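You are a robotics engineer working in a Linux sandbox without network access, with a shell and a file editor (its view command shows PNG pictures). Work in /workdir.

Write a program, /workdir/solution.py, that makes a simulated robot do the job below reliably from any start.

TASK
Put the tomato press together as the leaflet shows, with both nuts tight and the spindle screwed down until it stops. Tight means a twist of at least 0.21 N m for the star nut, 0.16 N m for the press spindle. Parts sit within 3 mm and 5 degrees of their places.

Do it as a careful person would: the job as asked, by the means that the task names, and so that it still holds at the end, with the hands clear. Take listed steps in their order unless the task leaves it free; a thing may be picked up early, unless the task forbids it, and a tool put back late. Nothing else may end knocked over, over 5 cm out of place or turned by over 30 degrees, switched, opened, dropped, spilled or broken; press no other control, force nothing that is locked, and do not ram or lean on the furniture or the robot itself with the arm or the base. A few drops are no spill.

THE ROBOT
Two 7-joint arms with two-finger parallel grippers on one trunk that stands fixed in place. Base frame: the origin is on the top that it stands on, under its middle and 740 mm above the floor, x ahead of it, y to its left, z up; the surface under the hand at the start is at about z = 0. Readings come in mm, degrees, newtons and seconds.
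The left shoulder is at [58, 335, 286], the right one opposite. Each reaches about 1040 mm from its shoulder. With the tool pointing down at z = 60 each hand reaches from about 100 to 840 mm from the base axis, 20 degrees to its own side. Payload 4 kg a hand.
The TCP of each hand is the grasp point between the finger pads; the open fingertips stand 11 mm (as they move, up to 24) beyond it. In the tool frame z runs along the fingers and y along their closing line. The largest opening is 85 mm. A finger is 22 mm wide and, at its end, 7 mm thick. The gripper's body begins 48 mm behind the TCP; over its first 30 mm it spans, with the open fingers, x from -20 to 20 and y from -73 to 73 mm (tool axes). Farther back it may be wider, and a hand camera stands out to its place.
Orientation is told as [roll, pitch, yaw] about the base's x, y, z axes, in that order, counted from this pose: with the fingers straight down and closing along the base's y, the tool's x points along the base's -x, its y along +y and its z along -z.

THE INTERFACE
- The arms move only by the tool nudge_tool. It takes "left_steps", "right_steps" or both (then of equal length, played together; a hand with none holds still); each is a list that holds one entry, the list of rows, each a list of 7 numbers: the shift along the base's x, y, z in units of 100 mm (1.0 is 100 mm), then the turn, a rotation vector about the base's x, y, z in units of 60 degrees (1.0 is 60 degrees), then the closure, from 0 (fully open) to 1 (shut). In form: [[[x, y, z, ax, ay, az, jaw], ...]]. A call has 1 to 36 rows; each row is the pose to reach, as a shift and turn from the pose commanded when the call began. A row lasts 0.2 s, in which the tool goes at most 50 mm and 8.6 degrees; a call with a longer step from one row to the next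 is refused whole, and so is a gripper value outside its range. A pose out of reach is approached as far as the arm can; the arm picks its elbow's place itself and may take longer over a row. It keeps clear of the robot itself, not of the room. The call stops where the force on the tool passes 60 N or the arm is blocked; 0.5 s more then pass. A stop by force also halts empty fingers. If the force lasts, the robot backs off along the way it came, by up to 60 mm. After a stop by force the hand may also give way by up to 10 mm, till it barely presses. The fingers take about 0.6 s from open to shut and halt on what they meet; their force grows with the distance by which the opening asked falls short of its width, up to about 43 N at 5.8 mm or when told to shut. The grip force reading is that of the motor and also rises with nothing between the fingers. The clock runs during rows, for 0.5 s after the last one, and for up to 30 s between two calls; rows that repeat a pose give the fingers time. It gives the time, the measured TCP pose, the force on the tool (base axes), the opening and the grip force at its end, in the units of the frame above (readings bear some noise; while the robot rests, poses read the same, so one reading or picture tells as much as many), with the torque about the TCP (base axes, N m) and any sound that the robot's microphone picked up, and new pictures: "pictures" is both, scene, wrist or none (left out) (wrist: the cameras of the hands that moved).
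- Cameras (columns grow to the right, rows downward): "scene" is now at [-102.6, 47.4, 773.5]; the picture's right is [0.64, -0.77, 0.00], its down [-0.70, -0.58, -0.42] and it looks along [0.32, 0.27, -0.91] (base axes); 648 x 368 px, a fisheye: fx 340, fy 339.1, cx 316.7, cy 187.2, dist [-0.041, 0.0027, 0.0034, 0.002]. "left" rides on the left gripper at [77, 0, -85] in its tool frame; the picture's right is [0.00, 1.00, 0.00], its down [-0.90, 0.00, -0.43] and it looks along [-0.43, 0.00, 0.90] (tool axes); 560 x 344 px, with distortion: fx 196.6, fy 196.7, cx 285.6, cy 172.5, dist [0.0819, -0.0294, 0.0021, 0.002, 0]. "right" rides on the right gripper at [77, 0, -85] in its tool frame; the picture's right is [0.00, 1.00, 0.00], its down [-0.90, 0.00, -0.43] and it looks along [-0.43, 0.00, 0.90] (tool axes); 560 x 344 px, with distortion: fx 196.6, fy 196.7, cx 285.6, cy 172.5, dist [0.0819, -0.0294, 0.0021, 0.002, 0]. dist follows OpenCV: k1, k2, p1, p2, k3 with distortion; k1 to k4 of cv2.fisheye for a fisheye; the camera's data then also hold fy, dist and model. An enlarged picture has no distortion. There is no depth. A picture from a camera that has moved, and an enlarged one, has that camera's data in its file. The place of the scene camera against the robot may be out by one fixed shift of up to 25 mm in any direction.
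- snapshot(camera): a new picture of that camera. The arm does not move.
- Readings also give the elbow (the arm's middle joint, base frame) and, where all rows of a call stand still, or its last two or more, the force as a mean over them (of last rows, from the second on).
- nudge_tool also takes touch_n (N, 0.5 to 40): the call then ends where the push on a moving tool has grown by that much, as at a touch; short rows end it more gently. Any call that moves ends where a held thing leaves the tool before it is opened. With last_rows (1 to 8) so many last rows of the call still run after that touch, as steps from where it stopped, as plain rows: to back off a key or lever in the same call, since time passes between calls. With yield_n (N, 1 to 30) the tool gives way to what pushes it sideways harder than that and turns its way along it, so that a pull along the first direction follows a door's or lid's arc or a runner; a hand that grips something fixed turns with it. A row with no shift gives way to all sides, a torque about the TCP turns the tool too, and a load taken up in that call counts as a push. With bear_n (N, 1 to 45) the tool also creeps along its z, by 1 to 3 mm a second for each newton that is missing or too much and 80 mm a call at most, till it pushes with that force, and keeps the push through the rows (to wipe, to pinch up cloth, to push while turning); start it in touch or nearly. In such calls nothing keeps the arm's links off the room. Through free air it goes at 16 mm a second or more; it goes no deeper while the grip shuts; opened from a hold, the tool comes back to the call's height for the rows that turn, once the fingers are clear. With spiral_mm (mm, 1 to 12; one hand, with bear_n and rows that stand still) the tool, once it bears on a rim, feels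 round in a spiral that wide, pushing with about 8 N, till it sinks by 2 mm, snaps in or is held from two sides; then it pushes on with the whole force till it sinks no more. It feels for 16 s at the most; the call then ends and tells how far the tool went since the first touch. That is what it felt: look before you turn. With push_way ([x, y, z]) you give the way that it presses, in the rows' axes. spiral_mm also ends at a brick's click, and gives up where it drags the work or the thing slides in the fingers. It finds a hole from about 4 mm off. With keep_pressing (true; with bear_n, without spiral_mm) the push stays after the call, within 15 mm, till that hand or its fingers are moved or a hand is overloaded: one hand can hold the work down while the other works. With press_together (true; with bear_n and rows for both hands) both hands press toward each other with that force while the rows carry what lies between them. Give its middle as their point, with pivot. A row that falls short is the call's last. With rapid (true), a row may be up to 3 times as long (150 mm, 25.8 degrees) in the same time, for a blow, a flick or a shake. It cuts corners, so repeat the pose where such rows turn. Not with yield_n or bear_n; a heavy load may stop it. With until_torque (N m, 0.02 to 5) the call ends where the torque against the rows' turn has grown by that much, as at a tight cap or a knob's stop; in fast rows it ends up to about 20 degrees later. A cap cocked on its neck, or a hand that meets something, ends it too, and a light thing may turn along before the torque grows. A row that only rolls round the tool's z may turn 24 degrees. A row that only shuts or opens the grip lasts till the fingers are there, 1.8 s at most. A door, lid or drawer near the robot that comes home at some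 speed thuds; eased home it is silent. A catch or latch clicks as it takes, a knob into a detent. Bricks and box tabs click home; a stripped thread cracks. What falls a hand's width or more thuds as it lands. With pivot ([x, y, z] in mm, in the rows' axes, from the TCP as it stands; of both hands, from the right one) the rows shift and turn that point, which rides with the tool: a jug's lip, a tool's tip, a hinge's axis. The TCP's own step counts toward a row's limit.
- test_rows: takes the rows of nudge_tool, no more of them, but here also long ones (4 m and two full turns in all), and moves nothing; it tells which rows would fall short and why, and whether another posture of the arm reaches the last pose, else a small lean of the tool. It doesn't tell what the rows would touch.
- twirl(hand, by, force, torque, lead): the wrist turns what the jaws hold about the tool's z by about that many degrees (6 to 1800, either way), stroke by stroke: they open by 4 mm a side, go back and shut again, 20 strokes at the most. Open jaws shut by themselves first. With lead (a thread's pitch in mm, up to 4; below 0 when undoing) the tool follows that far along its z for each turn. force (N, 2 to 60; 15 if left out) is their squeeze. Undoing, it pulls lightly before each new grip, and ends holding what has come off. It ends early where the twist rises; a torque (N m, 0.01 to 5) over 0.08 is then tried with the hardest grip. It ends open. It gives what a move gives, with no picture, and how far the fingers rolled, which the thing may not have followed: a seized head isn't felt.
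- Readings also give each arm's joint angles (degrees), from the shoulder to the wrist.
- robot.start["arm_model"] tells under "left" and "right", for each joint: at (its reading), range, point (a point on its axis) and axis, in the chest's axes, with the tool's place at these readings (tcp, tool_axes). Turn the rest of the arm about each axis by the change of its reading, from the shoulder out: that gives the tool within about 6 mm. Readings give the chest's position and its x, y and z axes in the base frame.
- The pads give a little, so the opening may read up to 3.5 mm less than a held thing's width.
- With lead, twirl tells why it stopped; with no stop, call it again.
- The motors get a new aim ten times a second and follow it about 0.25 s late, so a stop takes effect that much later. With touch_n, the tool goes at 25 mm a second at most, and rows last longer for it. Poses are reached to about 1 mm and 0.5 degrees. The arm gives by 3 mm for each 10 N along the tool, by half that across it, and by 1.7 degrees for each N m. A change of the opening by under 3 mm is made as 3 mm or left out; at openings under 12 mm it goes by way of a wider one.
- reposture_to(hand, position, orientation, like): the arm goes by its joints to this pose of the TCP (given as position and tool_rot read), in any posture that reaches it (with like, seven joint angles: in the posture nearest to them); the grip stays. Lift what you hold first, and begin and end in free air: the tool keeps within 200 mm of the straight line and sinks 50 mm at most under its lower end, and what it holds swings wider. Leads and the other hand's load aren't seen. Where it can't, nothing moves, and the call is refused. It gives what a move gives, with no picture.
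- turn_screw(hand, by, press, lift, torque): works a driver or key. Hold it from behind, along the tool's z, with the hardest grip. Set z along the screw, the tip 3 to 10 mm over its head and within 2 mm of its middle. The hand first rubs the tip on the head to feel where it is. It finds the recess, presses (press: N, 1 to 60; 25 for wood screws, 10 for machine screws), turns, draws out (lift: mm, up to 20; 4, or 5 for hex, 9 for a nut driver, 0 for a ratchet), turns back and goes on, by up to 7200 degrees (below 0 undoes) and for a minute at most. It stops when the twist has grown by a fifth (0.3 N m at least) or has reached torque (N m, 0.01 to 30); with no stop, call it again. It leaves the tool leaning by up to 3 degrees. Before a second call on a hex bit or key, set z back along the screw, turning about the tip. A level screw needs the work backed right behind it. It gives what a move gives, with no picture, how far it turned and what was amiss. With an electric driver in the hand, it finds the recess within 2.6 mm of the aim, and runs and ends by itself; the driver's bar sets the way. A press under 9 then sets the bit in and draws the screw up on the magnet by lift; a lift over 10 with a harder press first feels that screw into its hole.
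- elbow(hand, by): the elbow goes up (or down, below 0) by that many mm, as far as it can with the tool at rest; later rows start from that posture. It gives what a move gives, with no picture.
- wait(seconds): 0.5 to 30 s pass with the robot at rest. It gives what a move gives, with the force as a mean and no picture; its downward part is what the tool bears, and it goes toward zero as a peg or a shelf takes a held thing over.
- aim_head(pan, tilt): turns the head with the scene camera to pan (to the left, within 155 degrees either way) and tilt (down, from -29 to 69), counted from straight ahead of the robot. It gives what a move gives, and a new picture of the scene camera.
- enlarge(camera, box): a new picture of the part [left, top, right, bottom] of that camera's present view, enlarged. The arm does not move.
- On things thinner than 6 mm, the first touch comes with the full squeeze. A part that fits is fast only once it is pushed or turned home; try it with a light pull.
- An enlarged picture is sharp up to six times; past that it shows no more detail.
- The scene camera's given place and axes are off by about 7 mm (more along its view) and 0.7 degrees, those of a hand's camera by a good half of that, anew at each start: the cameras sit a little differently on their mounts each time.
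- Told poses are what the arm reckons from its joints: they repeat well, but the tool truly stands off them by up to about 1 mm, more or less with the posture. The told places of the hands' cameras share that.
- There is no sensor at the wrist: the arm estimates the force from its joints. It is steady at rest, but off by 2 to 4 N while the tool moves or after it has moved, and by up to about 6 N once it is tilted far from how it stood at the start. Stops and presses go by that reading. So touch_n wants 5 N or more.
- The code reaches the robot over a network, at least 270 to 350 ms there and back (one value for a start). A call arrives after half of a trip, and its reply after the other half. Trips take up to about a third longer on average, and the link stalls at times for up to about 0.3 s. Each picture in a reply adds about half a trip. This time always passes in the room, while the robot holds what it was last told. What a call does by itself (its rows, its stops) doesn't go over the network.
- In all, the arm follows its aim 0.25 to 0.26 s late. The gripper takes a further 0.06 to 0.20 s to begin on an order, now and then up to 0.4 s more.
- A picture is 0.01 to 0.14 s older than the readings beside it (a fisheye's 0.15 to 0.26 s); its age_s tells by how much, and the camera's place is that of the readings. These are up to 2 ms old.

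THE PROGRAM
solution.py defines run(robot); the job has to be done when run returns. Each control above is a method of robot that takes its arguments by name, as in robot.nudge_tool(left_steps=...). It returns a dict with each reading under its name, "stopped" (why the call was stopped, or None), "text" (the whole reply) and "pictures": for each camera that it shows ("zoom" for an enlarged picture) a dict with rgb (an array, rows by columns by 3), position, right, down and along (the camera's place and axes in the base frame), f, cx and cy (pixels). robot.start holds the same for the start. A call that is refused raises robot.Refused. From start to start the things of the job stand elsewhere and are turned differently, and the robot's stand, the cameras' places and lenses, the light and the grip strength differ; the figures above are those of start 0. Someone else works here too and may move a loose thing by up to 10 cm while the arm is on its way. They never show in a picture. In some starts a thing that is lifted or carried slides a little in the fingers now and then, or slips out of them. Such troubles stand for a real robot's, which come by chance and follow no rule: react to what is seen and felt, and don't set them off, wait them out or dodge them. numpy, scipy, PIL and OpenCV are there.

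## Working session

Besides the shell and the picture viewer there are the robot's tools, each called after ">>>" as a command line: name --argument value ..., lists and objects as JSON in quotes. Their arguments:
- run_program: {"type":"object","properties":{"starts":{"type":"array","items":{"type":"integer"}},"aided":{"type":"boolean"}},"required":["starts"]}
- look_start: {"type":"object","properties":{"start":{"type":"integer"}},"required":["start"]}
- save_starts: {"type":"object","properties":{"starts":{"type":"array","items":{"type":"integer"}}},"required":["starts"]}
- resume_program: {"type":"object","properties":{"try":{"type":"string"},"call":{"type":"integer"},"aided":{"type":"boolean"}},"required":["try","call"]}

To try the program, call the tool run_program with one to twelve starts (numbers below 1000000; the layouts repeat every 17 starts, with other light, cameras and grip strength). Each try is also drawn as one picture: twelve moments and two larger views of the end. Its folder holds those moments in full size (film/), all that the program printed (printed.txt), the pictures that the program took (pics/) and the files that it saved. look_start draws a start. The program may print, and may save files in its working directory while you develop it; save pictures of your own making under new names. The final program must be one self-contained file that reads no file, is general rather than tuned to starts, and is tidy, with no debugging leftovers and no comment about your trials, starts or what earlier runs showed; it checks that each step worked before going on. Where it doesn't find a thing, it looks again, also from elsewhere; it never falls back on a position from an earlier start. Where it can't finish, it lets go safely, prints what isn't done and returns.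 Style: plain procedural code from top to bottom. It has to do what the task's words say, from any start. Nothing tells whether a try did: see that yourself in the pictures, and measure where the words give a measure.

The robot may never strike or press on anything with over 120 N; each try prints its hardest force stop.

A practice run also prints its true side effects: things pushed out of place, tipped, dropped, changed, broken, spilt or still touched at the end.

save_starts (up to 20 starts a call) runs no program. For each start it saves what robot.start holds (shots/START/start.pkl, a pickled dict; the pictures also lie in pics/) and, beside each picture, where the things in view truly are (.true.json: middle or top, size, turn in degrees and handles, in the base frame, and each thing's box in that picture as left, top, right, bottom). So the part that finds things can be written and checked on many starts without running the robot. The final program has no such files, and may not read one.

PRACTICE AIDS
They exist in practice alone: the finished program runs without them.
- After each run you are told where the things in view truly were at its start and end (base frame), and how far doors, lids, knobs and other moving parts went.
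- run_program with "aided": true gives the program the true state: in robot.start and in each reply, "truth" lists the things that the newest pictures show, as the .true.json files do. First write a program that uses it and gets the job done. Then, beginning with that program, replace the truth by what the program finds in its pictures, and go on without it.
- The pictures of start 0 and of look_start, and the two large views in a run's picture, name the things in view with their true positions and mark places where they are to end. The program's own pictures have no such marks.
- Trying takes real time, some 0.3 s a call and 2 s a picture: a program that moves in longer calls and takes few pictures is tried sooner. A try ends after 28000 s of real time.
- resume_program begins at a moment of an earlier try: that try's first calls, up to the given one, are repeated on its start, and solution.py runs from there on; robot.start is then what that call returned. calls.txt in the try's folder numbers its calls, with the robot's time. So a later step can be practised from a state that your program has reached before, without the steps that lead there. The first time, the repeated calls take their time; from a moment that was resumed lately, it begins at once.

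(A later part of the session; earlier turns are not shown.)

```bash
cd /workdir; cat src/i_plan.py
```

```text
# ---------------------------------------------------------------- choosing grips and places

# a grip may mount a thing, stand it up, only carry it, or only press on it to drag it
FINAL, TURNING, CARRYING, DRAGGING = 1, 2, 3, 4
APPROACH = 40.0
TWIRL_ROLL = 85.0


def grips_at(point, up, closing, leans, width, rank, cost=0.0):
    """Grips from the side 'up' whose pads reach down to the point, leaning about the closing line."""
    found = []
    for side, a in grid([1, -1], leans):
        along = turn(closing, a)[:3, :3] @ -up
        pose = shift(*(point + up * (8 * np.cos(np.radians(a)) + 11 * abs(np.sin(np.radians(a)))) - along * (fingertip(width) - 8)))
        pose[:3, :3] = np.c_[np.cross(side * closing, along), side * closing, along]
        found.append(dict(pose=pose, hold=pose, width=width, rank=rank, cost=cost + (a / 50) ** 2))
    return found


def stave_grips():
    grips = []
    for end, face in grid([1, -1], [1, -1]):
        for place, cost in ((34, 0.0), (18, 0.3)):
            for up, closing, depth, width in ((Y, X, -3.8, 32), (X, Y, -9, 10)):
                point = depth * face * up + end * place * Z
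                toward = np.cross(face * up, end * Z) @ closing
                grips += grips_at(point, face * up, closing, toward * np.array([33, 44, 55]), width, TURNING, cost - 0.5)
                grips += grips_at(point, face * up, closing, toward * np.array([-30, -15, 0, 18]), width, CARRYING, 0.5 - cost)
    for end in (1, -1):
        for place, closing, width in ((0, Z, 36), (0, X, 2), (25, Z, 2), (-25, Z, 2), (25, X, 2), (-25, X, 2)):
            grips += grips_at(np.array([0, 6 * end, place]), end * Y, closing, [0, 25, -25, 45, -45], width, DRAGGING, abs(place) / 25 - width / 60)
        grips += grips_at(28 * end * Z, end * Z, Y, [0, 15, -15], 10, FINAL)
        grips += grips_at(28 * end * Z, end * Z, Y, [35, -35], 10, CARRYING)
        grips += grips_at(28 * end * Z, end * Z, X, [0, 20, -20, 40, -40], 32, CARRYING)
    return grips


def yoke_grips():
    """A skew grip rolls the yoke flat against the pads, so it then holds it like the level one."""
    grips = []
    for side in (1, -1):
        grips += grips_at(np.array([30 * side, 0, 38]), Z, Y, [0, 15, -15], 22.6, FINAL)
        grips += grips_at(np.array([115 * side, 0, 1.2]), Z, X, [56, -56, 63, -63], 70, TURNING)
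        for x in (30, 62):
            level = grips_at(np.array([x * side, 0, 38]), Z, Y, [0, 20, -20, 40, -40], 22.6, CARRYING, x / 30)
            grips += level + [dict(grip, pose=shift(0, 0, 48) @ turn(X, a) @ shift(0, 0, -48) @ grip['pose'], width=26, cost=grip['cost'] + abs(a) / 6)
                              for grip in level for a in (12, -12, 21, -21)]
    return grips


def round_grips(kind, closing):
    """The grips on a round part with this closing line."""
    if kind == 'hoop':
        return [grip for side in (1, -1) for leans, rank in (([0], FINAL), ([25, -25], CARRYING))
                for grip in grips_at(64.7 * side * closing + 4 * Z, Z, closing, leans, 19.5, rank)]
    # how deep the pads reach, from the top (1) or from the bottom (-1), with which leans, and the width there
    table = dict(plate=[(24, 1, [0, 20], 32, FINAL), (24, 1, [40], 32, CARRYING), (24, 1, [65, 75], 32, TURNING)],
                 block=[(16, 1, [0, 20], 40, FINAL), (10, 1, [40, 52], 40, TURNING), (35, -1, [40, 52, 75], 40, CARRYING)],
                 nut=[(10, 1, [0], 29, FINAL), (6, 1, [15], 29, CARRYING), (3, 1, [30, 45], 29, TURNING), (21, -1, [45, 75], 29, CARRYING)],
                 spindle=[(56, 1, [0], 53, FINAL), (72, -1, [50, 60], 53, TURNING)])
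    return [grip for height, side, leans, width, rank in table[kind]
            for grip in grips_at(height * Z, side * Z, closing, sorted({*leans, *np.negative(leans)}), width, rank)]


@functools.cache
def grips_on(kind):
    """All grips on a kind of part. A grip's pose is that of the tool in the part's frame as it closes, its hold that afterward."""
    if kind in ('stave', 'yoke'):
        return stave_grips() if kind == 'stave' else yoke_grips()
    grips = [grip for closing in ring(1.0, 0, 24)[:12] for grip in round_grips(kind, closing)]
    if kind == 'spindle':
        up = turn(X, -LYING)[:3, 2]
        level = (grips_at(64.4 * Z - 8 * up, up, X, [-40, -20, 0, 20, 40], 53, CARRYING)
                 + grips_at(33 * Z - 9 * up, up, X, [-40, -20, 0, 20, 40], 12, CARRYING, 1))
        grips += [dict(grip, pose=turn(Z, a) @ grip['pose'], hold=turn(Z, a) @ grip['pose'], cost=grip['cost'] + abs(a) / 25)
                  for grip in level for a in (0, 24, -24)]
    return grips


def hand_costs(hand, tools, opening, skip):
    """What it costs to bring the hand to each of these poses along its fingers; 999 where it can't be."""
    costs = np.full(len(tools), 999.0)
    index = np.flatnonzero((tools[:, 2, 2] < -0.25) & (apply(tools, grid([-11, 11], [-opening / 2, opening / 2], [fingertip(opening)]))[..., 2].min(1) > -1.5))
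    room = np.full(len(index), 30.0)
    for back in (0, APPROACH):
        if len(index):
            room = np.minimum(room, hand_room(hand, tools[index] @ shift(0, 0, -back), opening, skip) - back / 10)
            index, room = index[room > 0.5], room[room > 0.5]
    if len(index):
        poses = np.vstack([tools[index], shift(0, 0, APPROACH) @ tools[index], tools[index] @ shift(0, 0, -APPROACH)])
        reach = postures(hand, poses)[1].reshape(3, -1).max(0)
        costs[index] = reach + 2 * np.maximum(0, 1 - room / 14) ** 2
    failures = sum(np.exp(-(distance(tools, tool) / 70) ** 2 - (angle(tools, tool) / 35) ** 2) for tool in S['shunned'])
    return np.where(failures > 1.9, 999, costs + 3 * failures)


def usable_grips(hand, thing, pose, rank):
    """The grips of this rank that the hand can take on the thing at this pose, the cheapest first."""
    spin = turn(Z, heading(pose[2, :3]) - 90 if thing['kind'] in ROUND and lean(pose) > 10 else 0)
    grips = [dict(grip, pose=spin @ grip['pose'], hold=spin @ grip['hold']) for grip in grips_on(thing['kind']) if grip['rank'] == rank]
    skews = [abs(pose[2, :3] @ grip['pose'][:3, 1]) for grip in grips]
    found = []
    for spare, most in [(0, 0.42)] if rank == DRAGGING else [(11, 0.42), (6, 0.8 if pose is thing['pose'] and thing.get('fallen') else 0.42)]:
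        for width in {grip['width'] for grip, skew in zip(grips, skews) if skew < most}:
            some = [grip for grip, skew in zip(grips, skews) if skew < most and grip['width'] == width]
            costs = hand_costs(hand, pose @ np.array([grip['pose'] for grip in some]), width + spare, [thing])
            found += [dict(grip, opening=width + spare, cost=grip['cost'] + cost) for grip, cost in zip(some, costs) if cost < 99]
        if found:
            break
    return sorted(found, key=lambda grip: grip['cost'])


def way_out(hand, thing, grip):
    """Shifts that free a gripped thing: straight up, or first out from under what is above it. None if there are none."""
    pose = thing['pose']
    ways = ring(1.0, 0, 8, heading(pose[:3, 2]))[[0, 4, 2, 6, 1, 3, 5, 7]]
    tight = min(load_room(hand, thing, pose[None])[0], 0) - 1.0
    for slide in [np.zeros(3), *(25 * ways), *(50 * ways[:2]), *(80 * ways[:2])]:
        corners = [slide + 1.5 * Z, slide + APPROACH * Z]
        steps = [corners[0] * part for part in span(0, 1, 0.2)] + [corners[0] + z * Z for z in span(0, APPROACH, 6)]
        poses = np.array([shift(*step) @ pose for step in steps])
        if (load_room(hand, thing, poses).min() > tight and hand_room(hand, poses @ grip['pose'], grip['width'], [thing]).min() > 0
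                and postures(hand, poses[-1:] @ grip['pose'])[1][0] < 99):
            return corners if slide.any() else corners[1:]
    return None


def roll_costs(hand, start, tools):
    """A price on long ways and long turns of the wrist."""
    first, lasts = to_polar(hand, start), to_polar(hand, tools)
    return np.abs(lasts[:, 5] - first[5]) / 400 + distance(start, tools) / 700


def wound_back(hand, kind, place, roll=TWIRL_ROLL):
    """The tool plumb over this place, low around a threaded part, and rolled so that it has room to screw it in."""
    bearing, reach = to_polar(hand, shift(*place) @ DOWN)[:2]
    width = grips_on(kind)[0]['width']
    return from_polar(hand, [[bearing, reach, THREADS[kind]['tips'] + fingertip(width), 0, 0, roll]])[0]


def seat_costs(hand, kind, hold, width, seats, skip):
    """What it costs the hand to set a part, so held, on each of these seats in the press."""
    tools = press_pose() @ seats @ hold
    costs = hand_costs(hand, tools, width + 6, skip)
    if kind in THREADS:
        strokes = np.array([wound_back(hand, kind, (press_pose() @ seats[0])[:3, 3], roll) for roll in (TWIRL_ROLL, -TWIRL_ROLL)])
        costs += postures(hand, strokes)[1].max() + np.abs(to_polar(hand, tools)[:, 5] - TWIRL_ROLL) / 100
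    return costs


def best_seat(hand, thing, grip, start, seats):
    """Of the seats in the press, the cheapest for a thing held by this grip, and its cost."""
    costs = seat_costs(hand, thing['kind'], grip['hold'], grip['width'], seats, [thing]) + roll_costs(hand, start, press_pose() @ seats @ grip['hold'])
    return seats[costs.argmin()], costs.min()


def make_task(kind, seats):
    """What a step's plans work toward: the seats, the hand that is to mount the part, and what each of its holds costs there."""
    holds = {hold_key(grip): grip for grip in grips_on(kind) if grip['rank'] == FINAL}
    tasks = []
    for hand, extra in (('left', 0), ('right', 4)):
        costs = {key: seat_costs(hand, kind, grip['hold'], grip['width'], seats, loose(kind)).min() for key, grip in holds.items()}
        tasks.append(dict(seats=seats, fitter=hand, costs=costs, cost=extra + min(costs[key] + holds[key]['cost'] for key in holds)))
        if tasks[0]['cost'] < 4:
            break
    return min(tasks, key=lambda task: task['cost'])


def hold_key(grip):
    """What a grip has in common with those that differ only by a turn about the part's own axis."""
    return tuple(np.round(grip['hold'][2], 1))


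def free_spots(hand, thing):
    """Bare places on the table near this arm and well away from the trunk, and the room around each."""
    spots = np.r_[arm_foot(hand), 0] + np.vstack([ring(r, 0, int(r / 5.5)) for r in span(230, 680, 35)])
    spots = spots[on_table(spots, 70) & (np.linalg.norm(spots, axis=1) > 280) & (SIDE[hand] * spots[:, 1] > -130)]
    room = np.min([room_at(spots + z * Z, [thing], 110) for z in (4, 45, 100)], 0)
    return spots, np.minimum(room, clutter_room(spots))


def next_cost(thing, pose, rank, task):
    """What it would cost the mounting hand to go on from this pose of a thing with a grip of this rank."""
    grips = usable_grips(task['fitter'], thing, pose, rank)
    return min((grip['cost'] + (task['costs'][hold_key(grip)] if rank == FINAL and task['costs'] else 0) for grip in grips), default=999)


def best_spot(hand, thing, grip, start, rank, task):
    """A free place to set a thing down so that the mounting hand then has a grip of this rank: the pose and its cost."""
    kind, radius, hold = thing['kind'], SHAPES[thing['kind']]['radius'], grip['hold']
    side = dict(spindle=LYING, yoke=86, plate=129).get(kind, 90)
    tilts = [side, -side] if rank == TURNING or kind == 'spindle' else [0, 180] if kind == 'stave' else [0]
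    axis = unit(hold[:3, 1] * [1, 1, 0]) if kind in ROUND else np.eye(3)[np.abs(hold[:3, 1]).argmax()]
    rests = np.array([resting(kind, turn(Z, yaw) @ turn(axis, tilt)) for yaw, tilt in grid(span(0, 340, 20), tilts)])
    rests = rests[((rests @ hold)[:, 2, 2] < -0.25)]
    spots, room = free_spots(task['fitter'], thing)
    spots, room = spots[room > min(radius, 45)], room[room > min(radius, 45)]
    if not len(rests) or not len(spots):
        return None, 999
    poses = np.tile(rests, (len(spots), 1, 1))
    poses[:, :3, 3] += np.repeat(spots, len(rests), 0)
    costs = roll_costs(hand, start, poses @ hold) + distance(poses, press_pose()) / 700 + np.repeat(1 - room / 110, len(rests)) * 2
    # an arm has the most freedom at middling distances, with its fingers leaning outward farther out and inward nearer
    polar = to_polar(hand, poses @ hold)
    costs += (polar[:, 5] / 170) ** 4 + ((polar[:, 1] - 450 + 4 * polar[:, 4]) / 250) ** 2
    costs += ((np.linalg.norm(poses[:, :2, 3] - arm_foot(task['fitter']), axis=1) - 430) / 250) ** 2
    order, found = costs.argsort()[:1500], []
    for batch in np.array_split(order, max(1, len(order) // 100)):
        corners = apply(poses[batch], SHAPES[kind]['corners'])
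        batch = batch[on_table(corners, 25).all(1) & (clutter_room(corners).min(1) > 12) & (load_room(hand, thing, poses[batch]) > 12)]
        total = costs[batch] + hand_costs(hand, poses[batch] @ hold, grip['opening'], [thing])
        found += [(total[n] + next_cost(thing, poses[batch[n]], rank, task), batch[n]) for n in total.argsort()[:4] if total[n] < 99]
        if sum(cost < 99 for cost, _ in found) > 2:
            break
    cost, best = min(found, default=(999, 0))
    return (poses[best] if cost < 99 else None), cost


def right_way_up(thing):
    """Whether a part lies so that one grip may take it and mount it."""
    if thing['kind'] == 'stave':
        return lean(thing['pose']) < 45
    return tilt_of(thing['pose']) < (110 if thing['kind'] == 'spindle' else 30)


def plan_move(hand, thing, task):
    """How to take a thing a step toward the task's seats, or with none just elsewhere.

    The plan has a grip and an aim: the rank of grip that the thing is set down for, or None if it is mounted.
    """
    aims = [(FINAL, TURNING), (TURNING, TURNING), (TURNING, CARRYING), (FINAL, CARRYING)]
    if right_way_up(thing):
        aims = [(None, FINAL)] * (hand == task['fitter'] and bool(task['costs'])) + [(FINAL, FINAL), (FINAL, CARRYING), (FINAL, TURNING)]
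    for aim, rank in aims:
        plans = []
        grips = [grip for grip in usable_grips(hand, thing, thing['pose'], rank) if aim or task['costs'][hold_key(grip)] < 99]
        for grip in grips[:12 if aim else None]:
            if plans and (len(plans) >= (1 if aim else 4) or grip['cost'] > plans[0]['cost']):
                break
            shifts, tool = way_out(hand, thing, grip), thing['pose'] @ grip['pose']
            if shifts is not None:
                cost = (best_spot(hand, thing, grip, tool, aim, task) if aim else best_seat(hand, thing, grip, tool, task['seats']))[1]
                cost += grip['cost'] + roll_costs(hand, tool_pose(hand), tool[None])[0] + 0.5 * len(shifts)
                plans += [dict(hand=hand, thing=thing, grip=grip, aim=aim, task=task, cost=cost)] * int(cost < 99)
        if plans:
            return min(plans, key=lambda plan: plan['cost'])
    return None


def plan_drag(hand, thing, task):
    """How to drag a lying stave to where the fingers have room beside it."""
    pose = thing['pose']
    grips = usable_grips(hand, thing, pose, DRAGGING)[:6]
    if not grips:
        return None
    slides = np.vstack([ring(length, 0, 16) for length in (20, 40, 70, 110)])
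    paths = np.array([[shift(*part * slide) @ pose for part in span(0, 1, 1 / 12)] for slide in slides])
    room = load_room(hand, thing, paths.reshape(-1, 4, 4)).reshape(len(slides), -1)
    farther = np.linalg.norm(paths[:, -1, :2, 3] - arm_foot(hand), axis=1) - np.linalg.norm(pose[:2, 3] - arm_foot(hand))
    costs = farther / 50 + np.linalg.norm(slides, axis=1) / 60 - room[:, -1] / 10
    free = np.flatnonzero((room.min(1) > min(room[0, 0], 3) - 1) & on_table(paths[:, -1, :3, 3], 45))
    plans = []
    for n in sorted(free, key=lambda n: costs[n]):
        grip = next((grip for grip in grips if hand_costs(hand, paths[n, ::3] @ grip['pose'], grip['opening'], [thing]).max() < 99), None)
        if grip:
            then = usable_grips(hand, thing, paths[n, -1], TURNING) or usable_grips(hand, thing, paths[n, -1], CARRYING)
            cost = costs[n] + grip['cost'] + (then[0]['cost'] + (then[0]['rank'] == CARRYING) if then else 9)
            plans.append(dict(hand=hand, thing=thing, grip=grip, aim=DRAGGING, task=task, slide=slides[n], cost=cost))
    return min(plans, key=lambda plan: plan['cost'], default=None)


def plan_clearing(hand, thing, task):
    """How to take away another part that keeps the hand from this one."""
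    for other in neighbours(thing):
        if other['kind'] in TOPPLED and other['kind'] != thing['kind'] and 'seat' not in other:
            forget(other)
            helps = plan_move(hand, thing, task)
            S['things'].append(other)
            plan = helps and plan_move(hand, other, dict(task, fitter='left', costs=None))
            if plan:
                return plan
    return None


def nut_costs():
    return np.array([make_task('nut', seats_for('nut', place))['cost'] for place in (0, 1)])


def plan_shift(place, lengths):
    """How to slide the press, by this one of its posts, the shortest way to where a hand can turn both nuts."""
    base = things('base')[0]
    pose, press, plans = base['pose'], [base] + S['seated'], []
    post = seats_for('nut', place)[0, :3, 3] * [1, 1, 0] + 62 * Z
    grips = [grip for closing in ring(1.0, 0, 12)[:6] for grip in grips_at(post, Z, closing, [0, 15, -15, 30, -30], 18, DRAGGING)]
    holds = np.array([grip['pose'] for grip in grips])
    reach = {hand: hand_costs(hand, pose @ holds, 40, []) + [grip['cost'] - SIDE[hand] for grip in grips] for hand in SIDE}
    for length in lengths:
        for slide in ring(length, 0, 16):
            path = np.array([shift(*part * slide) @ pose for part in (0.25, 0.5, 0.75, 1)])
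            points = apply(path, thing_points('base'))
            if on_table(points, 10).all() and min(room_at(points, press).min(), clutter_room(points).min()) > 4:
                move_press(path[-1])
                cost = nut_costs().sum()
                for hand in SIDE if cost < 99 else ():
                    costs = reach[hand] + np.max([hand_costs(hand, step @ holds, 40, press) for step in path[1::2]], 0)
                    plans += [dict(hand=hand, grip=grips[costs.argmin()], slide=slide, cost=8 * cost + costs.min())] * int(costs.min() < 99)
                move_press(pose)
        if plans:
            return min(plans, key=lambda plan: plan['cost'])
    return None
```

```bash
cd /workdir; cat src/j_handle.py
```

```text
# ---------------------------------------------------------------- taking and setting down

def box_round(thing, margin):
    low, high, _ = bounds(thing)
    return grid(*zip(low - margin * (X + Y), high + margin * (X + Y)))


def examine(hand, thing, margin):
    """Look at a thing and at what is around it. Returns whether it is still there."""
    notice([look(hand, box_round(thing, margin))], thing, thing['kind'] if thing.get('fallen') else None)
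    return known(thing)


def feel(hand, goal, newtons=8, via=None):
    """Go slowly to the goal, or till the hand meets something. Returns how far short it ended."""
    start = tool_pose(hand)
    play(hand, line(start, goal, 5) if via is None else line(start, via, 5, 3) + line(via, goal, 5), touch_n=newtons)
    log('  feel', (S['read']['stopped'] or '')[:17], (tool_pose(hand) - goal)[:3, 3], force(hand))  #dev
    return distance(tool_pose(hand), goal)


def draw_back(hand, length=APPROACH):
    play(hand, line(tool_pose(hand), tool_pose(hand) @ shift(0, 0, -length), 20))


def approach(plan):
    """Look at a thing from above and from near by, and end with the hand before it. Returns the plan as it is then, or None."""
    hand, thing = plan['hand'], plan['thing']
    for height, margin in ((SAFE_HEIGHT, 110), (0, 20), (0, None)):
        tool = thing['pose'] @ plan['grip']['pose']
        near = tool @ shift(0, 0, -APPROACH)
        aim_jaws(hand, plan['grip']['opening'])
        if (distance(tool_pose(hand), near) > 6 or angle(tool_pose(hand), near) > 6) and not go_over(hand, tool, height, APPROACH):
            S['shunned'].append(tool)
            return None
        if margin:
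            if not examine(hand, thing, margin):
                return None
            plan = plan_move(hand, thing, plan['task']) or plan['aim'] == DRAGGING and plan_drag(hand, thing, plan['task'])
            if not plan:
                return None
    return plan


def drag(plan):
    """Press the fingertips on a thing and draw it over the table."""
    hand, thing = plan['hand'], plan['thing']
    tool = thing['pose'] @ plan['grip']['pose']
    log(' drag', middle_of(thing), plan['slide'], 'lean', lean(tool), 'open', plan['grip']['opening'], check(thing))  #dev
    if feel(hand, shift(0, 0, -1) @ tool, via=tool @ shift(0, 0, 6 - APPROACH)) < 4:
        start = tool_pose(hand)
        play(hand, [start] * 4 + line(start, shift(*plan['slide']) @ start, 6), bear_n=9, push_way=[0, 0, -1])
        log('  dragged', (tool_pose(hand) - start)[:3, 3], force(hand), S['read']['stopped'])  #dev
        thing.update(pose=shift(*(tool_pose(hand) - start)[:2, 3]) @ thing['pose'], blur=3.0)
    S['shunned'].append(tool)
    draw_back(hand)
    examine(hand, thing, 80)


def pick(plan):
    """Grip a thing and lift it. Returns whether the hand holds it."""
    hand, thing, grip = plan['hand'], plan['thing'], plan['grip']
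    tool, shifts = thing['pose'] @ grip['pose'], way_out(hand, thing, grip)
    log(' pick', thing['kind'], hand, middle_of(thing), 'aim', plan['aim'], 'lean', lean(tool), 'open', grip['opening'], check(thing))  #dev
    if feel(hand, tool, via=tool @ shift(0, 0, 6 - APPROACH)) < 3:
        set_jaws(hand, 0)
        log('  gap', gap(hand), force(hand), (tool_pose(hand) - tool)[:3, 3])  #dev
        if -5 < gap(hand) - grip['width'] < 3:
            thing.update(hand=hand, grip=inv(grip['hold']), width=gap(hand), origin=thing['pose'], fallen=False, doubted=False)
            S['held'][hand] = thing
            corners = [tool_pose(hand)] + [shift(*step) @ tool for step in shifts]
            play(hand, [pose for a, b in zip(corners[:-1], corners[1:]) for pose in line(a, b, 14)])
            log('  lifted', gap(hand), force(hand), S['read']['left_wrist_torque'])  #dev
            return still_held(hand)
        set_jaws(hand, max(grip['opening'], gap(hand) + 6))
    S['shunned'].append(tool)
    draw_back(hand)
    return False


def lose(hand, thing):
    """Note that a part has fallen near the hand and has to be found anew."""
    log('  lost', thing['kind'], gap(hand))  #dev
    forget(thing)
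    S['fallen'].add(thing['kind'])
    S['dropped'].append((hand, thing['kind'], tool_pose(hand)[:3, 3]))


def still_held(hand):
    """Whether the load is still between the fingers."""
    if S['held'][hand] and gap(hand) < 2.5:
        lose(hand, S['held'][hand])
        S['held'][hand] = None
    return S['held'][hand] is not None


def fit_load(thing, view):
    """The pose of a thing that may have slid or turned between the pads, and how well the view bears it out."""
    kind, shape, tool = thing['kind'], SHAPES[thing['kind']], view['tool']
    slides = grid(span(-12, 12, 1), [0], span(-8, 17, 1))
    pitches = [0] if kind == 'nut' else span(-20, 20, 1 if shape['radius'] > 60 else 2)  # a nut is too short to show how it leans
    turns = grid(pitches, span(-8, 8, 2) if kind == 'spindle' else [0], span(-21, 21, 7) if kind == 'stave' and thing['width'] > 20 else [0])
    turned = [tool @ turn(Y, pitch) @ turn(X, roll) @ thing['grip'] @ turn(Z, spin) for pitch, roll, spin in turns]
    scores = np.array([edge_scores(shape, pose, slides @ tool[:3, :3].T, view, 1 / grain(view, tool[:3, 3]), 200)[0] for pose in turned])
    scores -= 0.004 * (np.linalg.norm(slides, axis=1) + np.linalg.norm(turns, axis=1)[:, None])
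    best = {len(turned) // 2, *np.argsort(-scores.max(1))[:5]}
    guesses = [tool @ thing['grip']] + [shift(*tool[:3, :3] @ slides[scores[n].argmax()]) @ turned[n] for n in best]
    slack = [1, 0.4, 1] + [0 if kind == 'nut' else 1] * 3
    fits = [fit(shape, guess, [view], slack, reaches=(2, 1.4, 1.0, 0.6, 0.4), frame=inv(guess) @ tool) for guess in guesses]
    return max(fits, key=lambda each: each[1] - 0.008 * (angle(each[0], guesses[0]) + distance(each[0], guesses[0])))


def check_load(hand):
    """See how the load sits between the fingers. Returns whether it is there."""
    if not still_held(hand):
        return False
    thing = S['held'][hand]
    corners = apply(thing['grip'], SHAPES[thing['kind']]['corners'])
    view = look(hand, apply(tool_pose(hand), np.vstack([corners + [x, 0, z] for x, z in grid([-13, 13], [-10, 18])])))
    pose, support = fit_load(thing, view)
    change = inv(view['tool']) @ pose @ inv(thing['grip'])  #dev
    log('  load', thing['kind'], change[:3, 3], rotvec(np.eye(4), change), 'support', '%.2f' % support, check(dict(thing, pose=pose)))  #dev
    if support > 0.4:
        thing['grip'] = inv(view['tool']) @ pose
    return True


def let_go(hand, spare):
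    """Open the fingers by this much and draw them off the load."""
    thing = S['held'][hand]
    thing.update(pose=tool_pose(hand) @ thing['grip'], hand=None, blur=1.0)
    S['held'][hand] = None
    set_jaws(hand, max(thing['width'] + spare, gap(hand)))
    draw_back(hand)


def carry_over(hand, pose, height):
    """Carry the load to above this pose of it and see how it sits in the hand. Returns whether it got there."""
    tool = pose @ inv(S['held'][hand]['grip'])
    if go_over(hand, tool, height):
        return check_load(hand)
    if still_held(hand):
        S['shunned'].append(tool)
    return False


def lower(hand, pose):
    """Set the load down at this pose, if the way there is clear and the place is still free."""
    thing = S['held'][hand]
    if not carry_over(hand, pose, SAFE_HEIGHT):
        return
    notice([look(hand)])
    if (pose is thing['origin'] or load_room(hand, thing, pose[None])[0] > 5) and carry_over(hand, pose, 18):
        tool = pose @ inv(thing['grip'])
        play(hand, line(tool_pose(hand), shift(0, 0, 8) @ tool, 10), touch_n=12)
        feel(hand, shift(0, 0, -1.5) @ tool, 6)
        if still_held(hand):
            let_go(hand, 12)
            thing.update(pose=pose, placed=pose is not thing['origin'], fallen=not right_way_up(dict(thing, pose=pose)) and thing['kind'] != 'stave')


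def set_down(plan):
    """Put the load on a free place from which it can be taken better; or else back where it was, or else straight down."""
    hand, thing = plan['hand'], plan['thing']
    for attempt in range(6):
        if still_held(hand):
            grip = dict(plan['grip'], hold=inv(thing['grip']))
            task = plan['task'] if plan['aim'] and attempt < 3 else dict(plan['task'], costs=None)
            pose = best_spot(hand, thing, grip, tool_pose(hand), plan['aim'] or FINAL, task)[0] if things('base') else None
            lower(hand, thing['origin'] if pose is None or attempt == 5 else pose)
    if thing['pose'] is thing['origin']:
        S['shunned'] += [thing['origin'] @ plan['grip']['pose']] * 2
    if still_held(hand):
        feel(hand, shift(0, 0, -lowest(hand, tool_pose(hand))) @ tool_pose(hand))
        let_go(hand, 12)
        lose(hand, thing)


# ---------------------------------------------------------------- mounting

def press_top():
    return max(bounds(thing)[1][2] for thing in things('base') + S['seated'])


def locate_press(hand, seat):
    """Fit the base closely to a new picture that shows this seat, too. Returns whether it is where it was thought."""
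    base = things('base')[0]
    marks = np.vstack([ring(95, 32, 12), grid([-POST - 12, POST + 12], [0], [14, 112]), seat[:3, 3] + grid(*[[-20, 20]] * 3)])
    view = look(hand, apply(base['pose'], marks))
    pose, support = fit(SHAPES['base'], shift(0, 0, -base['pose'][2, 3]) @ base['pose'], [view], [3, 3, 1, 0, 0, 2],
                        blocks_of(neighbours(base)), (5, 3, 2, 1.2, 0.8, 0.6))
    log('  base', (pose - base['pose'])[:3, 3], rotvec(base['pose'], pose), pose[2, 3], 'support', '%.2f' % support, check(dict(base, pose=pose)))  #dev
    if support > 0.45:
        sort_colours(view)
        base['blur'] = 0.1
        move_press(spout_first(pose, [view]))
    else:
        notice([look(hand)], base)
    return support > 0.45


def shift_press(plan):
    """Take the press by a post and slide it over the table."""
    hand, grip = plan['hand'], plan['grip']
    aim_jaws(hand, 40)
    for height in (press_top(), 0):
        if not go_over(hand, press_pose() @ grip['pose'], height, APPROACH) or not locate_press(hand, np.eye(4)):
            return
    tool = press_pose() @ grip['pose']
    log(' shift', plan['slide'], hand, lean(tool))  #dev
    if feel(hand, tool, via=tool @ shift(0, 0, 6 - APPROACH)) < 3:
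        set_jaws(hand, 0)
        start = tool_pose(hand)
        log('  gap', gap(hand), force(hand))  #dev
        if abs(gap(hand) - grip['width']) < 4:
            play(hand, line(start, shift(*plan['slide']) @ start, 4))
            log('  shifted', (tool_pose(hand) - start)[:3, 3], force(hand))  #dev
            move_press(shift(*(tool_pose(hand) - start)[:2, 3]) @ press_pose())
        set_jaws(hand, 40)
    draw_back(hand)
    locate_press(hand, np.eye(4))


def height_over(hand, seat):
    """How far the load is above its seat."""
    return (inv(press_pose()) @ tool_pose(hand) @ S['held'][hand]['grip'])[2, 3] - seat[2, 3]


def bring_over(hand, seat):
    """Carry the load to just above where it meets the press, by way of a look at both. Returns whether it is there."""
    thing = S['held'][hand]
    for _ in range(3):
        if not things('base') or not carry_over(hand, press_pose() @ seat, press_top() + 14):
            return False
        if locate_press(hand, seat):
            tool = press_pose() @ seat @ inv(thing['grip'])
            play(hand, line(tool_pose(hand), shift(0, 0, tool_pose(hand)[2, 3] - tool[2, 3]) @ tool, 10))
            return feel(hand, shift(0, 0, ENTRY[thing['kind']] + 7) @ tool) < 3
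    return False


def push_home(hand, seat):
    """Lower the load onto its seat; if it catches, feel round for it or try a little aside. Returns whether it went in."""
    thing = S['held'][hand]
    kind, entry = thing['kind'], ENTRY[thing['kind']]
    caught = max(2.5, 0.4 * entry)
    for aside in np.vstack([np.zeros(3), ring(2, 0, 4)[[1, 3, 0, 2]]]):
        if not check_load(hand) or not locate_press(hand, seat):
            return False
        tool = press_pose() @ seat @ shift(*aside) @ inv(thing['grip'])
        play(hand, line(tool_pose(hand), shift(0, 0, entry + 5) @ tool, 10))
        feel(hand, shift(0, 0, -18 if kind == 'spindle' else -6) @ tool)
        log('  seat height', height_over(hand, seat))  #dev
        # feeling round would swing a stave between the pads
        if still_held(hand) and height_over(hand, seat) > caught and kind != 'stave':
            play(hand, [tool_pose(hand)] * 3, bear_n=10, spiral_mm=4, push_way=[0, 0, -1])
            log('  spiral', S['read']['stopped'], (inv(press_pose()) @ tool_pose(hand) @ thing['grip'])[:3, 3] - seat[:3, 3])  #dev
        if still_held(hand) and height_over(hand, seat) > 2.5:
            feel(hand, shift(0, 0, -7 - height_over(hand, seat)) @ tool_pose(hand), 12)
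        if not still_held(hand):
            return False
        if height_over(hand, seat) < caught:
            return True
        play(hand, line(tool_pose(hand), shift(0, 0, entry + 7 - height_over(hand, seat)) @ tool_pose(hand), 8))
    return False


def tighten(hand, thing, seat):
    """Screw down what is between the fingers. Returns whether it stopped, twice running, at the twist that makes it tight."""
    thread, stops = THREADS[thing['kind']], 0
    for _ in range(14):
        stopped = command('twirl', hand=hand, by=400, force=20, torque=thread['torque'], lead=thread['pitch']) or ''
        log('  twirl', S['read']['text'][S['read']['text'].find('fingers rolled'):], (inv(press_pose()) @ tool_pose(hand))[:3, 3] - seat[:3, 3] * [1, 1, 0], joints(hand), check(dict(thing, pose=press_pose() @ seat)))  #dev
        stops = stops + 1 if 'torque asked' in stopped else 0
        if stops == 2 or 'nothing' in stopped:
            break
        # the wrist strays over many strokes, so the open fingers go back to the thread's axis
        aim_jaws(hand, max(thing['width'] + 10, gap(hand)))
        play(hand, line(tool_pose(hand), wound_back(hand, thing['kind'], (press_pose() @ seat)[:3, 3])), touch_n=12)
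    return stops == 2


def inspect(hand, thing):
    """Where a new picture shows a part that should be on its seat, how well it bears that out, and whether that is off the seat."""
    view = look(hand, box_round(dict(thing, pose=shift(0, 0, 8) @ thing['pose']), 25))
    slack = [0.7, 0.7, 3, 1, 1, 1] if thing['kind'] in THREADS else [3, 3, 3, 2, 2, 2]
    fits = [fit(SHAPES[thing['kind']], shift(0, 0, up) @ thing['pose'], [view], slack, blocks_of(neighbours(thing))) for up in (0, 5, 10, 16, 23)]
    pose, support = max(fits, key=lambda each: each[1] - 0.006 * distance(each[0], thing['pose']))
    off = middle_of(dict(thing, pose=pose)) - middle_of(thing)
    log('  sits', off, lean(pose), 'support', '%.2f' % support, check(thing))  #dev
    return pose, support, support > 0.5 and (np.linalg.norm(off[:2]) > 4 or off[2] > 5.5 or lean(pose) > 5)


def note_seated(thing, seat, slack=False):
    thing.update(seat=seat, slack=slack)
    S['seated'].append(thing)
    follow_base()


def mount(plan):
    """Put the load on its seat in the press. Returns whether it is there."""
    hand, thing = plan['hand'], plan['thing']
    kind, tight = thing['kind'], False
    seat, cost = best_seat(hand, thing, plan['grip'], tool_pose(hand), plan['task']['seats'])
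    if cost > 99:
        return False
    if not bring_over(hand, seat) or not push_home(hand, seat):
        if S['held'][hand]:
            S['dropped'].append((hand, kind, tool_pose(hand)[:3, 3]))  # another part may have fallen in its way
        return False
    if kind in THREADS:
        tight = tighten(hand, thing, seat)
        seat = shift(0, 0, THREADS[kind]['end'] - seat[2, 3]) @ seat
    let_go(hand, 8)
    if kind in THREADS:
        locate_press(hand, seat)
    thing['pose'] = press_pose() @ seat if things('base') else thing['pose']
    pose, support, astray = inspect(hand, thing)
    if tight or support > 0.28 and not astray:
        note_seated(thing, seat, kind in THREADS and (astray or not tight))
    elif astray:
        thing.update(pose=pose, fallen=True)
    else:
        lose(hand, thing)
    return 'seat' in thing
```

```bash
cd /workdir; cat src/k_job.py; cat x4.py devrun.py
```

```text
# ---------------------------------------------------------------- the job

LOOKOUT_HEIGHT = 430.0
# for each hand, the lookouts round its arm's foot: bearing, distance and the fingers' lean
LOOKOUTS = dict(right=[(-5, 380, -20), (35, 380, -10), (72, 380, -5)],
                left=[(88, 430, -25), (70, 260, 0), (48, 430, -25), (8, 380, -15), (-35, 360, -5), (-62, 300, 5)])
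PARKED = dict(right=(-30, 270), left=(60, 330))
JOB = [('plate', 0), ('block', 0)] + [('stave', n) for n in range(10)] + [('hoop', 0), ('yoke', 0), ('nut', 0), ('nut', 1), ('spindle', 0)]


def lookout(hand, bearing, reach, tilt=0):
    return from_polar(hand, [[bearing, reach, LOOKOUT_HEIGHT, 0, tilt, 0]])[0]


def park(hand):
    travel(hand, lookout(hand, *PARKED[hand]))
    note_rest(hand)


def use(hand):
    """Get the other arm out of this one's way."""
    if S['active'] != hand:
        park(S['active'])
        S['active'] = hand


def survey():
    """Views of the whole table from both hands."""
    views = []
    for hand in ('right', 'left'):
        aim_jaws(hand, 0)
        for spot in LOOKOUTS[hand]:
            if travel(hand, lookout(hand, *spot)):
                views.append(look(hand))
        if hand == 'right':
            park(hand)
    return views


def begin(robot):
    """Learn where the cameras sit, raise the hands, and find the room and all that is on the table."""
    S.update(robot=robot, read=robot.start, arm=robot.start['arm_model'], chest=np.array(robot.start['chest position']),
             held=dict(left=None, right=None), jaw=dict(left=0.0, right=0.0), rods=dict(left=[], right=[]), active='left',
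             seated=[], dropped=[], fallen=set(), shunned=[], table={}, spout=np.zeros(3), clutter=np.full((MAP_SIZE, MAP_SIZE), 99, np.float32))
    S['things'] = [dict(kind='trunk', pose=np.eye(4))] + [dict(kind='column', arm=hand, pose=shift(*arm_foot(hand))) for hand in SIDE]
    S['camera'] = {hand: inv(tool_pose(hand)) @ camera_pose(robot.start['pictures'][hand]) for hand in SIDE}
    for hand in SIDE:
        S['camera'][hand] = true_camera(hand, robot.enlarge(camera=hand, box=[135, 150, 435, 334])['pictures']['zoom'])[0]
        aim_jaws(hand, 0)
        polar = to_polar(hand, tool_pose(hand))
        play(hand, line(tool_pose(hand), from_polar(hand, [[polar[0], min(polar[1], 400), LOOKOUT_HEIGHT, *polar[3:]]])[0]))
    views = survey()
    learn_table_tone(views)
    for view in views:
        sort_colours(view)
    S['things'].append(find_room(views))
    S['things'] += find_leaflets(views)
    notice(views)
    map_clutter(views)


def has_new(kind, before):
    return any(all(thing is not old for old in before) for thing in loose(kind))


def go_to_see(hand, place, roll=0, height=230):
    """Take the empty hand to where its camera looks down on this place. Returns whether it got there."""
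    bearing, reach = to_polar(hand, shift(*place) @ DOWN)[:2]
    out = np.clip(reach, 290, 720 - height / 2)
    tool = from_polar(hand, [[bearing, out, height, 0, np.clip((out - reach) / 3, -35, 25), roll]])[0]
    aim_jaws(hand, 0)
    return postures(hand, tool[None])[1][0] < 99 and travel(hand, tool)


def fell_into_place(hand, kind, place, seat):
    """Whether a part that fell at this place has ended on its seat."""
    if kind in THREADS or not things('base') or np.linalg.norm(apply(inv(press_pose() @ seat), place[None])[0, :2]) > 70:
        return False
    if not go_to_see(hand, (press_pose() @ seat)[:3, 3]) or not locate_press(hand, seat):
        return False
    thing = dict(kind=kind, pose=press_pose() @ seat)
    for other in loose(kind):
        if np.linalg.norm(middle_of(other) - middle_of(thing)) < 60:
            forget(other)
    _, support, astray = inspect(hand, thing)
    if support > 0.72 and not astray:
        note_seated(thing, seat)
    return 'seat' in thing


def hunt(hand, kind, place):
    """Look for a part that fell near this place, from several sides."""
    before = loose(kind)
    for roll, height, margin in ((0, 230, 130), (110, 230, 130), (-110, 230, 200), (0, 330, 330)):
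        if go_to_see(hand, place, roll, height):
            notice([look(hand, place * [1, 1, 0] + grid([-margin, margin], [-margin, margin], [0, 60]))], fallen=kind)
            if has_new(kind, before) or not lacking(kind):
                return


def search(kind, fallen):
    """Look over the table again, in more detail, till another thing of this kind shows; it may have fallen over."""
    before = loose(kind)
    for thing in before:
        thing.update(blur=9.0, doubted=True)
    for hand in SIDE:
        for spot in sorted(LOOKOUTS[hand], key=lambda spot: distance(lookout(hand, *spot), tool_pose(hand))):
            use(hand)
            aim_jaws(hand, 0)
            if travel(hand, lookout(hand, *spot)):
                whole = look(hand)
                quarters = [look(hand, ground(whole, corner + grid([0, 230], [0, 135]))) for corner in grid([70, 260], [10, 110])]
                notice([whole] + quarters)
                for view in quarters if fallen and not has_new(kind, before) else []:
                    notice([view], fallen=kind)
                if has_new(kind, before):
                    return


def better_hand(thing, task):
    """The hand to try first: the right one for what the trunk shields from the left, the mounting one for what is ready for it."""
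    x, y, _ = middle_of(thing)
    return 'right' if x < 90 and y < 0 and not thing.get('placed') else task['fitter'] if right_way_up(thing) else 'left'


def choose(kind, task):
    """The plan for the handiest thing of this kind: first one that has fallen, then one that stands, then the nearest."""
    order = sorted(loose(kind), key=lambda thing: (not thing.get('fallen'), not right_way_up(thing),
                                                   np.linalg.norm(middle_of(thing)[:2] - arm_foot('left')) - 10 * middle_of(thing)[2]))
    choices = [(better_hand(thing, task), thing) for thing in order]
    choices += [(OTHER_HAND[hand], thing) for hand, thing in choices]
    plans = (planner(hand, thing, task) for planner in (plan_move, plan_clearing, plan_drag) for hand, thing in choices)
    return next(filter(None, plans), None)


def carry_out(plan):
    """Make the planned move with a part. Returns whether that has mounted it."""
    use(plan['hand'])
    plan = approach(plan)
    if plan and plan['aim'] == DRAGGING:
        drag(plan)
    elif plan and pick(plan):
        if not plan['aim'] and mount(plan):
            return True
        set_down(plan)
    return False


def bring_within_reach(lengths):
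    """Slide the press a little if a post stands where no hand could turn its nut."""
    for _ in range(3):
        S['shunned'] = []
        plan = things('base') and nut_costs().max() > 99 and plan_shift(nut_costs().argmax(), lengths)
        if not plan:
            return
        use(plan['hand'])
        shift_press(plan)


def do_step(kind, place):
    """Bring a part of this kind to its place in the press. Returns whether it sits there."""
    if kind in ('plate', 'yoke'):
        bring_within_reach([44] if kind == 'plate' else [44, 80, 120])
    seats, setbacks = seats_for(kind, place), 0
    S['shunned'] = []
    for _ in range(30):
        while S['dropped']:
            hand, dropped, where = S['dropped'].pop()
            if dropped == kind and fell_into_place(hand, kind, where, seats[0]):
                return True
            hunt(hand, dropped, where)
        task = make_task(kind, seats) if things('base') else None
        log(' task', task and task['fitter'], task and task['cost'])  #dev
        plan = task and task['cost'] < 99 and choose(kind, task)
        if plan:
            if carry_out(plan):
                return True
            continue
        setbacks += 1
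        if setbacks > 4:
            break
        S['shunned'] = []
        if not task:
            search('base', False)
        elif task['cost'] < 99:
            search(kind, setbacks > 1 or kind in S['fallen'])
        else:
            hunt(S['active'], kind, (press_pose() @ seats[0])[:3, 3])
    return False


def run(robot):
    begin(robot)
    for done, (kind, place) in enumerate(JOB):
        log('STEP', kind, place)  #dev
        if not do_step(kind, place):
            print('Not done, so not in the press:', ', '.join(kind for kind, _ in JOB[done:]))
            break
    park(S['active'])
    for thing in S['seated']:
        if thing['slack']:
            print('Not done: the %s is on its thread, but not surely tight.' % thing['kind'])
class Late(BaseException): pass
_command=command
def command(name,**k):
    if S['read']['t']>LIMIT: raise Late()
    return _command(name,**k)
LIMIT=1950
def run(robot):
    import traceback
    try:
        begin(robot)
        for kind,place in JOB:
            log('STEP',kind,place,'cpu',round(time.process_time()))
            try: ok=do_step(kind,place)
            except Exception: log(traceback.format_exc()); ok=False
            if not ok:
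                print('FAIL',kind,place); log('FAIL',kind,place)
                if S['held']['left'] or S['held']['right'] or kind=='yoke': break
        park(S['active'])
    except Late: print('late')
import pickle,time,sys
NAMES={'basket stave':'stave','basket hoop':'hoop','press base':'base','press yoke':'yoke','pressing plate':'plate','star nut':'nut','thrust block':'block'}
def log(*a):
    open('log.txt','a').write('%.0f '%S['read']['t']+' '.join(str(np.round(x,1)) if isinstance(x,(float,np.ndarray,np.floating)) else str(x) for x in a).replace('\n',' | ')+'\n')
def truths():
    t=S.get('truth') or []
    return t['things'] if isinstance(t,dict) else t
def check(thing):
    c=[t for t in truths() if NAMES.get(t['name'])==thing['kind']]
    if not c: return ''
    t=min(c,key=lambda t:np.linalg.norm(np.array(t['centre'])-middle_of(thing)))
    return 'TRUE-est %s yaw %s tilt %s z %s'%(np.round(np.array(t['centre'])-middle_of(thing),1),t['yaw'],t['tilt'],t['foot_top_z'])
def keep(hand,reply):
    S['truth']=reply.get('truth'); picture=reply['pictures']['zoom']
    p=dict(picture,hand=hand,gap=gap(hand),tool=tool_pose(hand),tag=sys._getframe(2).f_code.co_name,t=S['read']['t'],camera=S['camera'][hand],keys=[k for k in reply],q={h:joints(h) for h in SIDE},
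           things=[{k:v for k,v in t.items() if k!='bounds'} for t in S['things']],truth=truths(),table=S['table'])
    p['rgb']=cv2.imencode('.png',p['rgb'])[1]
    S['npic']=S.get('npic',-1)+1; log('    pic',S['npic'],p['tag'])
    pickle.dump(p,open('views.pkl','ab'))
BASES={0: [209.0, 643.0], 1: [393.0, 300.0], 2: [322.0, 300.0], 3: [393.0, 229.0], 4: [252.0, 229.0], 5: [266.0, 540.0], 6: [274.0, 492.0], 7: [393.0, 300.0], 8: [266.0, 490.0], 9: [266.0, 590.0], 10: [193.0, 593.0], 11: [266.0, 490.0], 12: [266.0, 590.0], 13: [100.0, 606.0], 14: [266.0, 590.0], 15: [322.0, 300.0], 16: [393.0, 300.0]}
def layout(robot):
    t=robot.start['truth']; t=t['things'] if isinstance(t,dict) else t
    c=[x['centre'][:2] for x in t if x['name']=='press base'][0]
    return min(BASES,key=lambda s:np.linalg.norm(np.array(BASES[s])-c))
```

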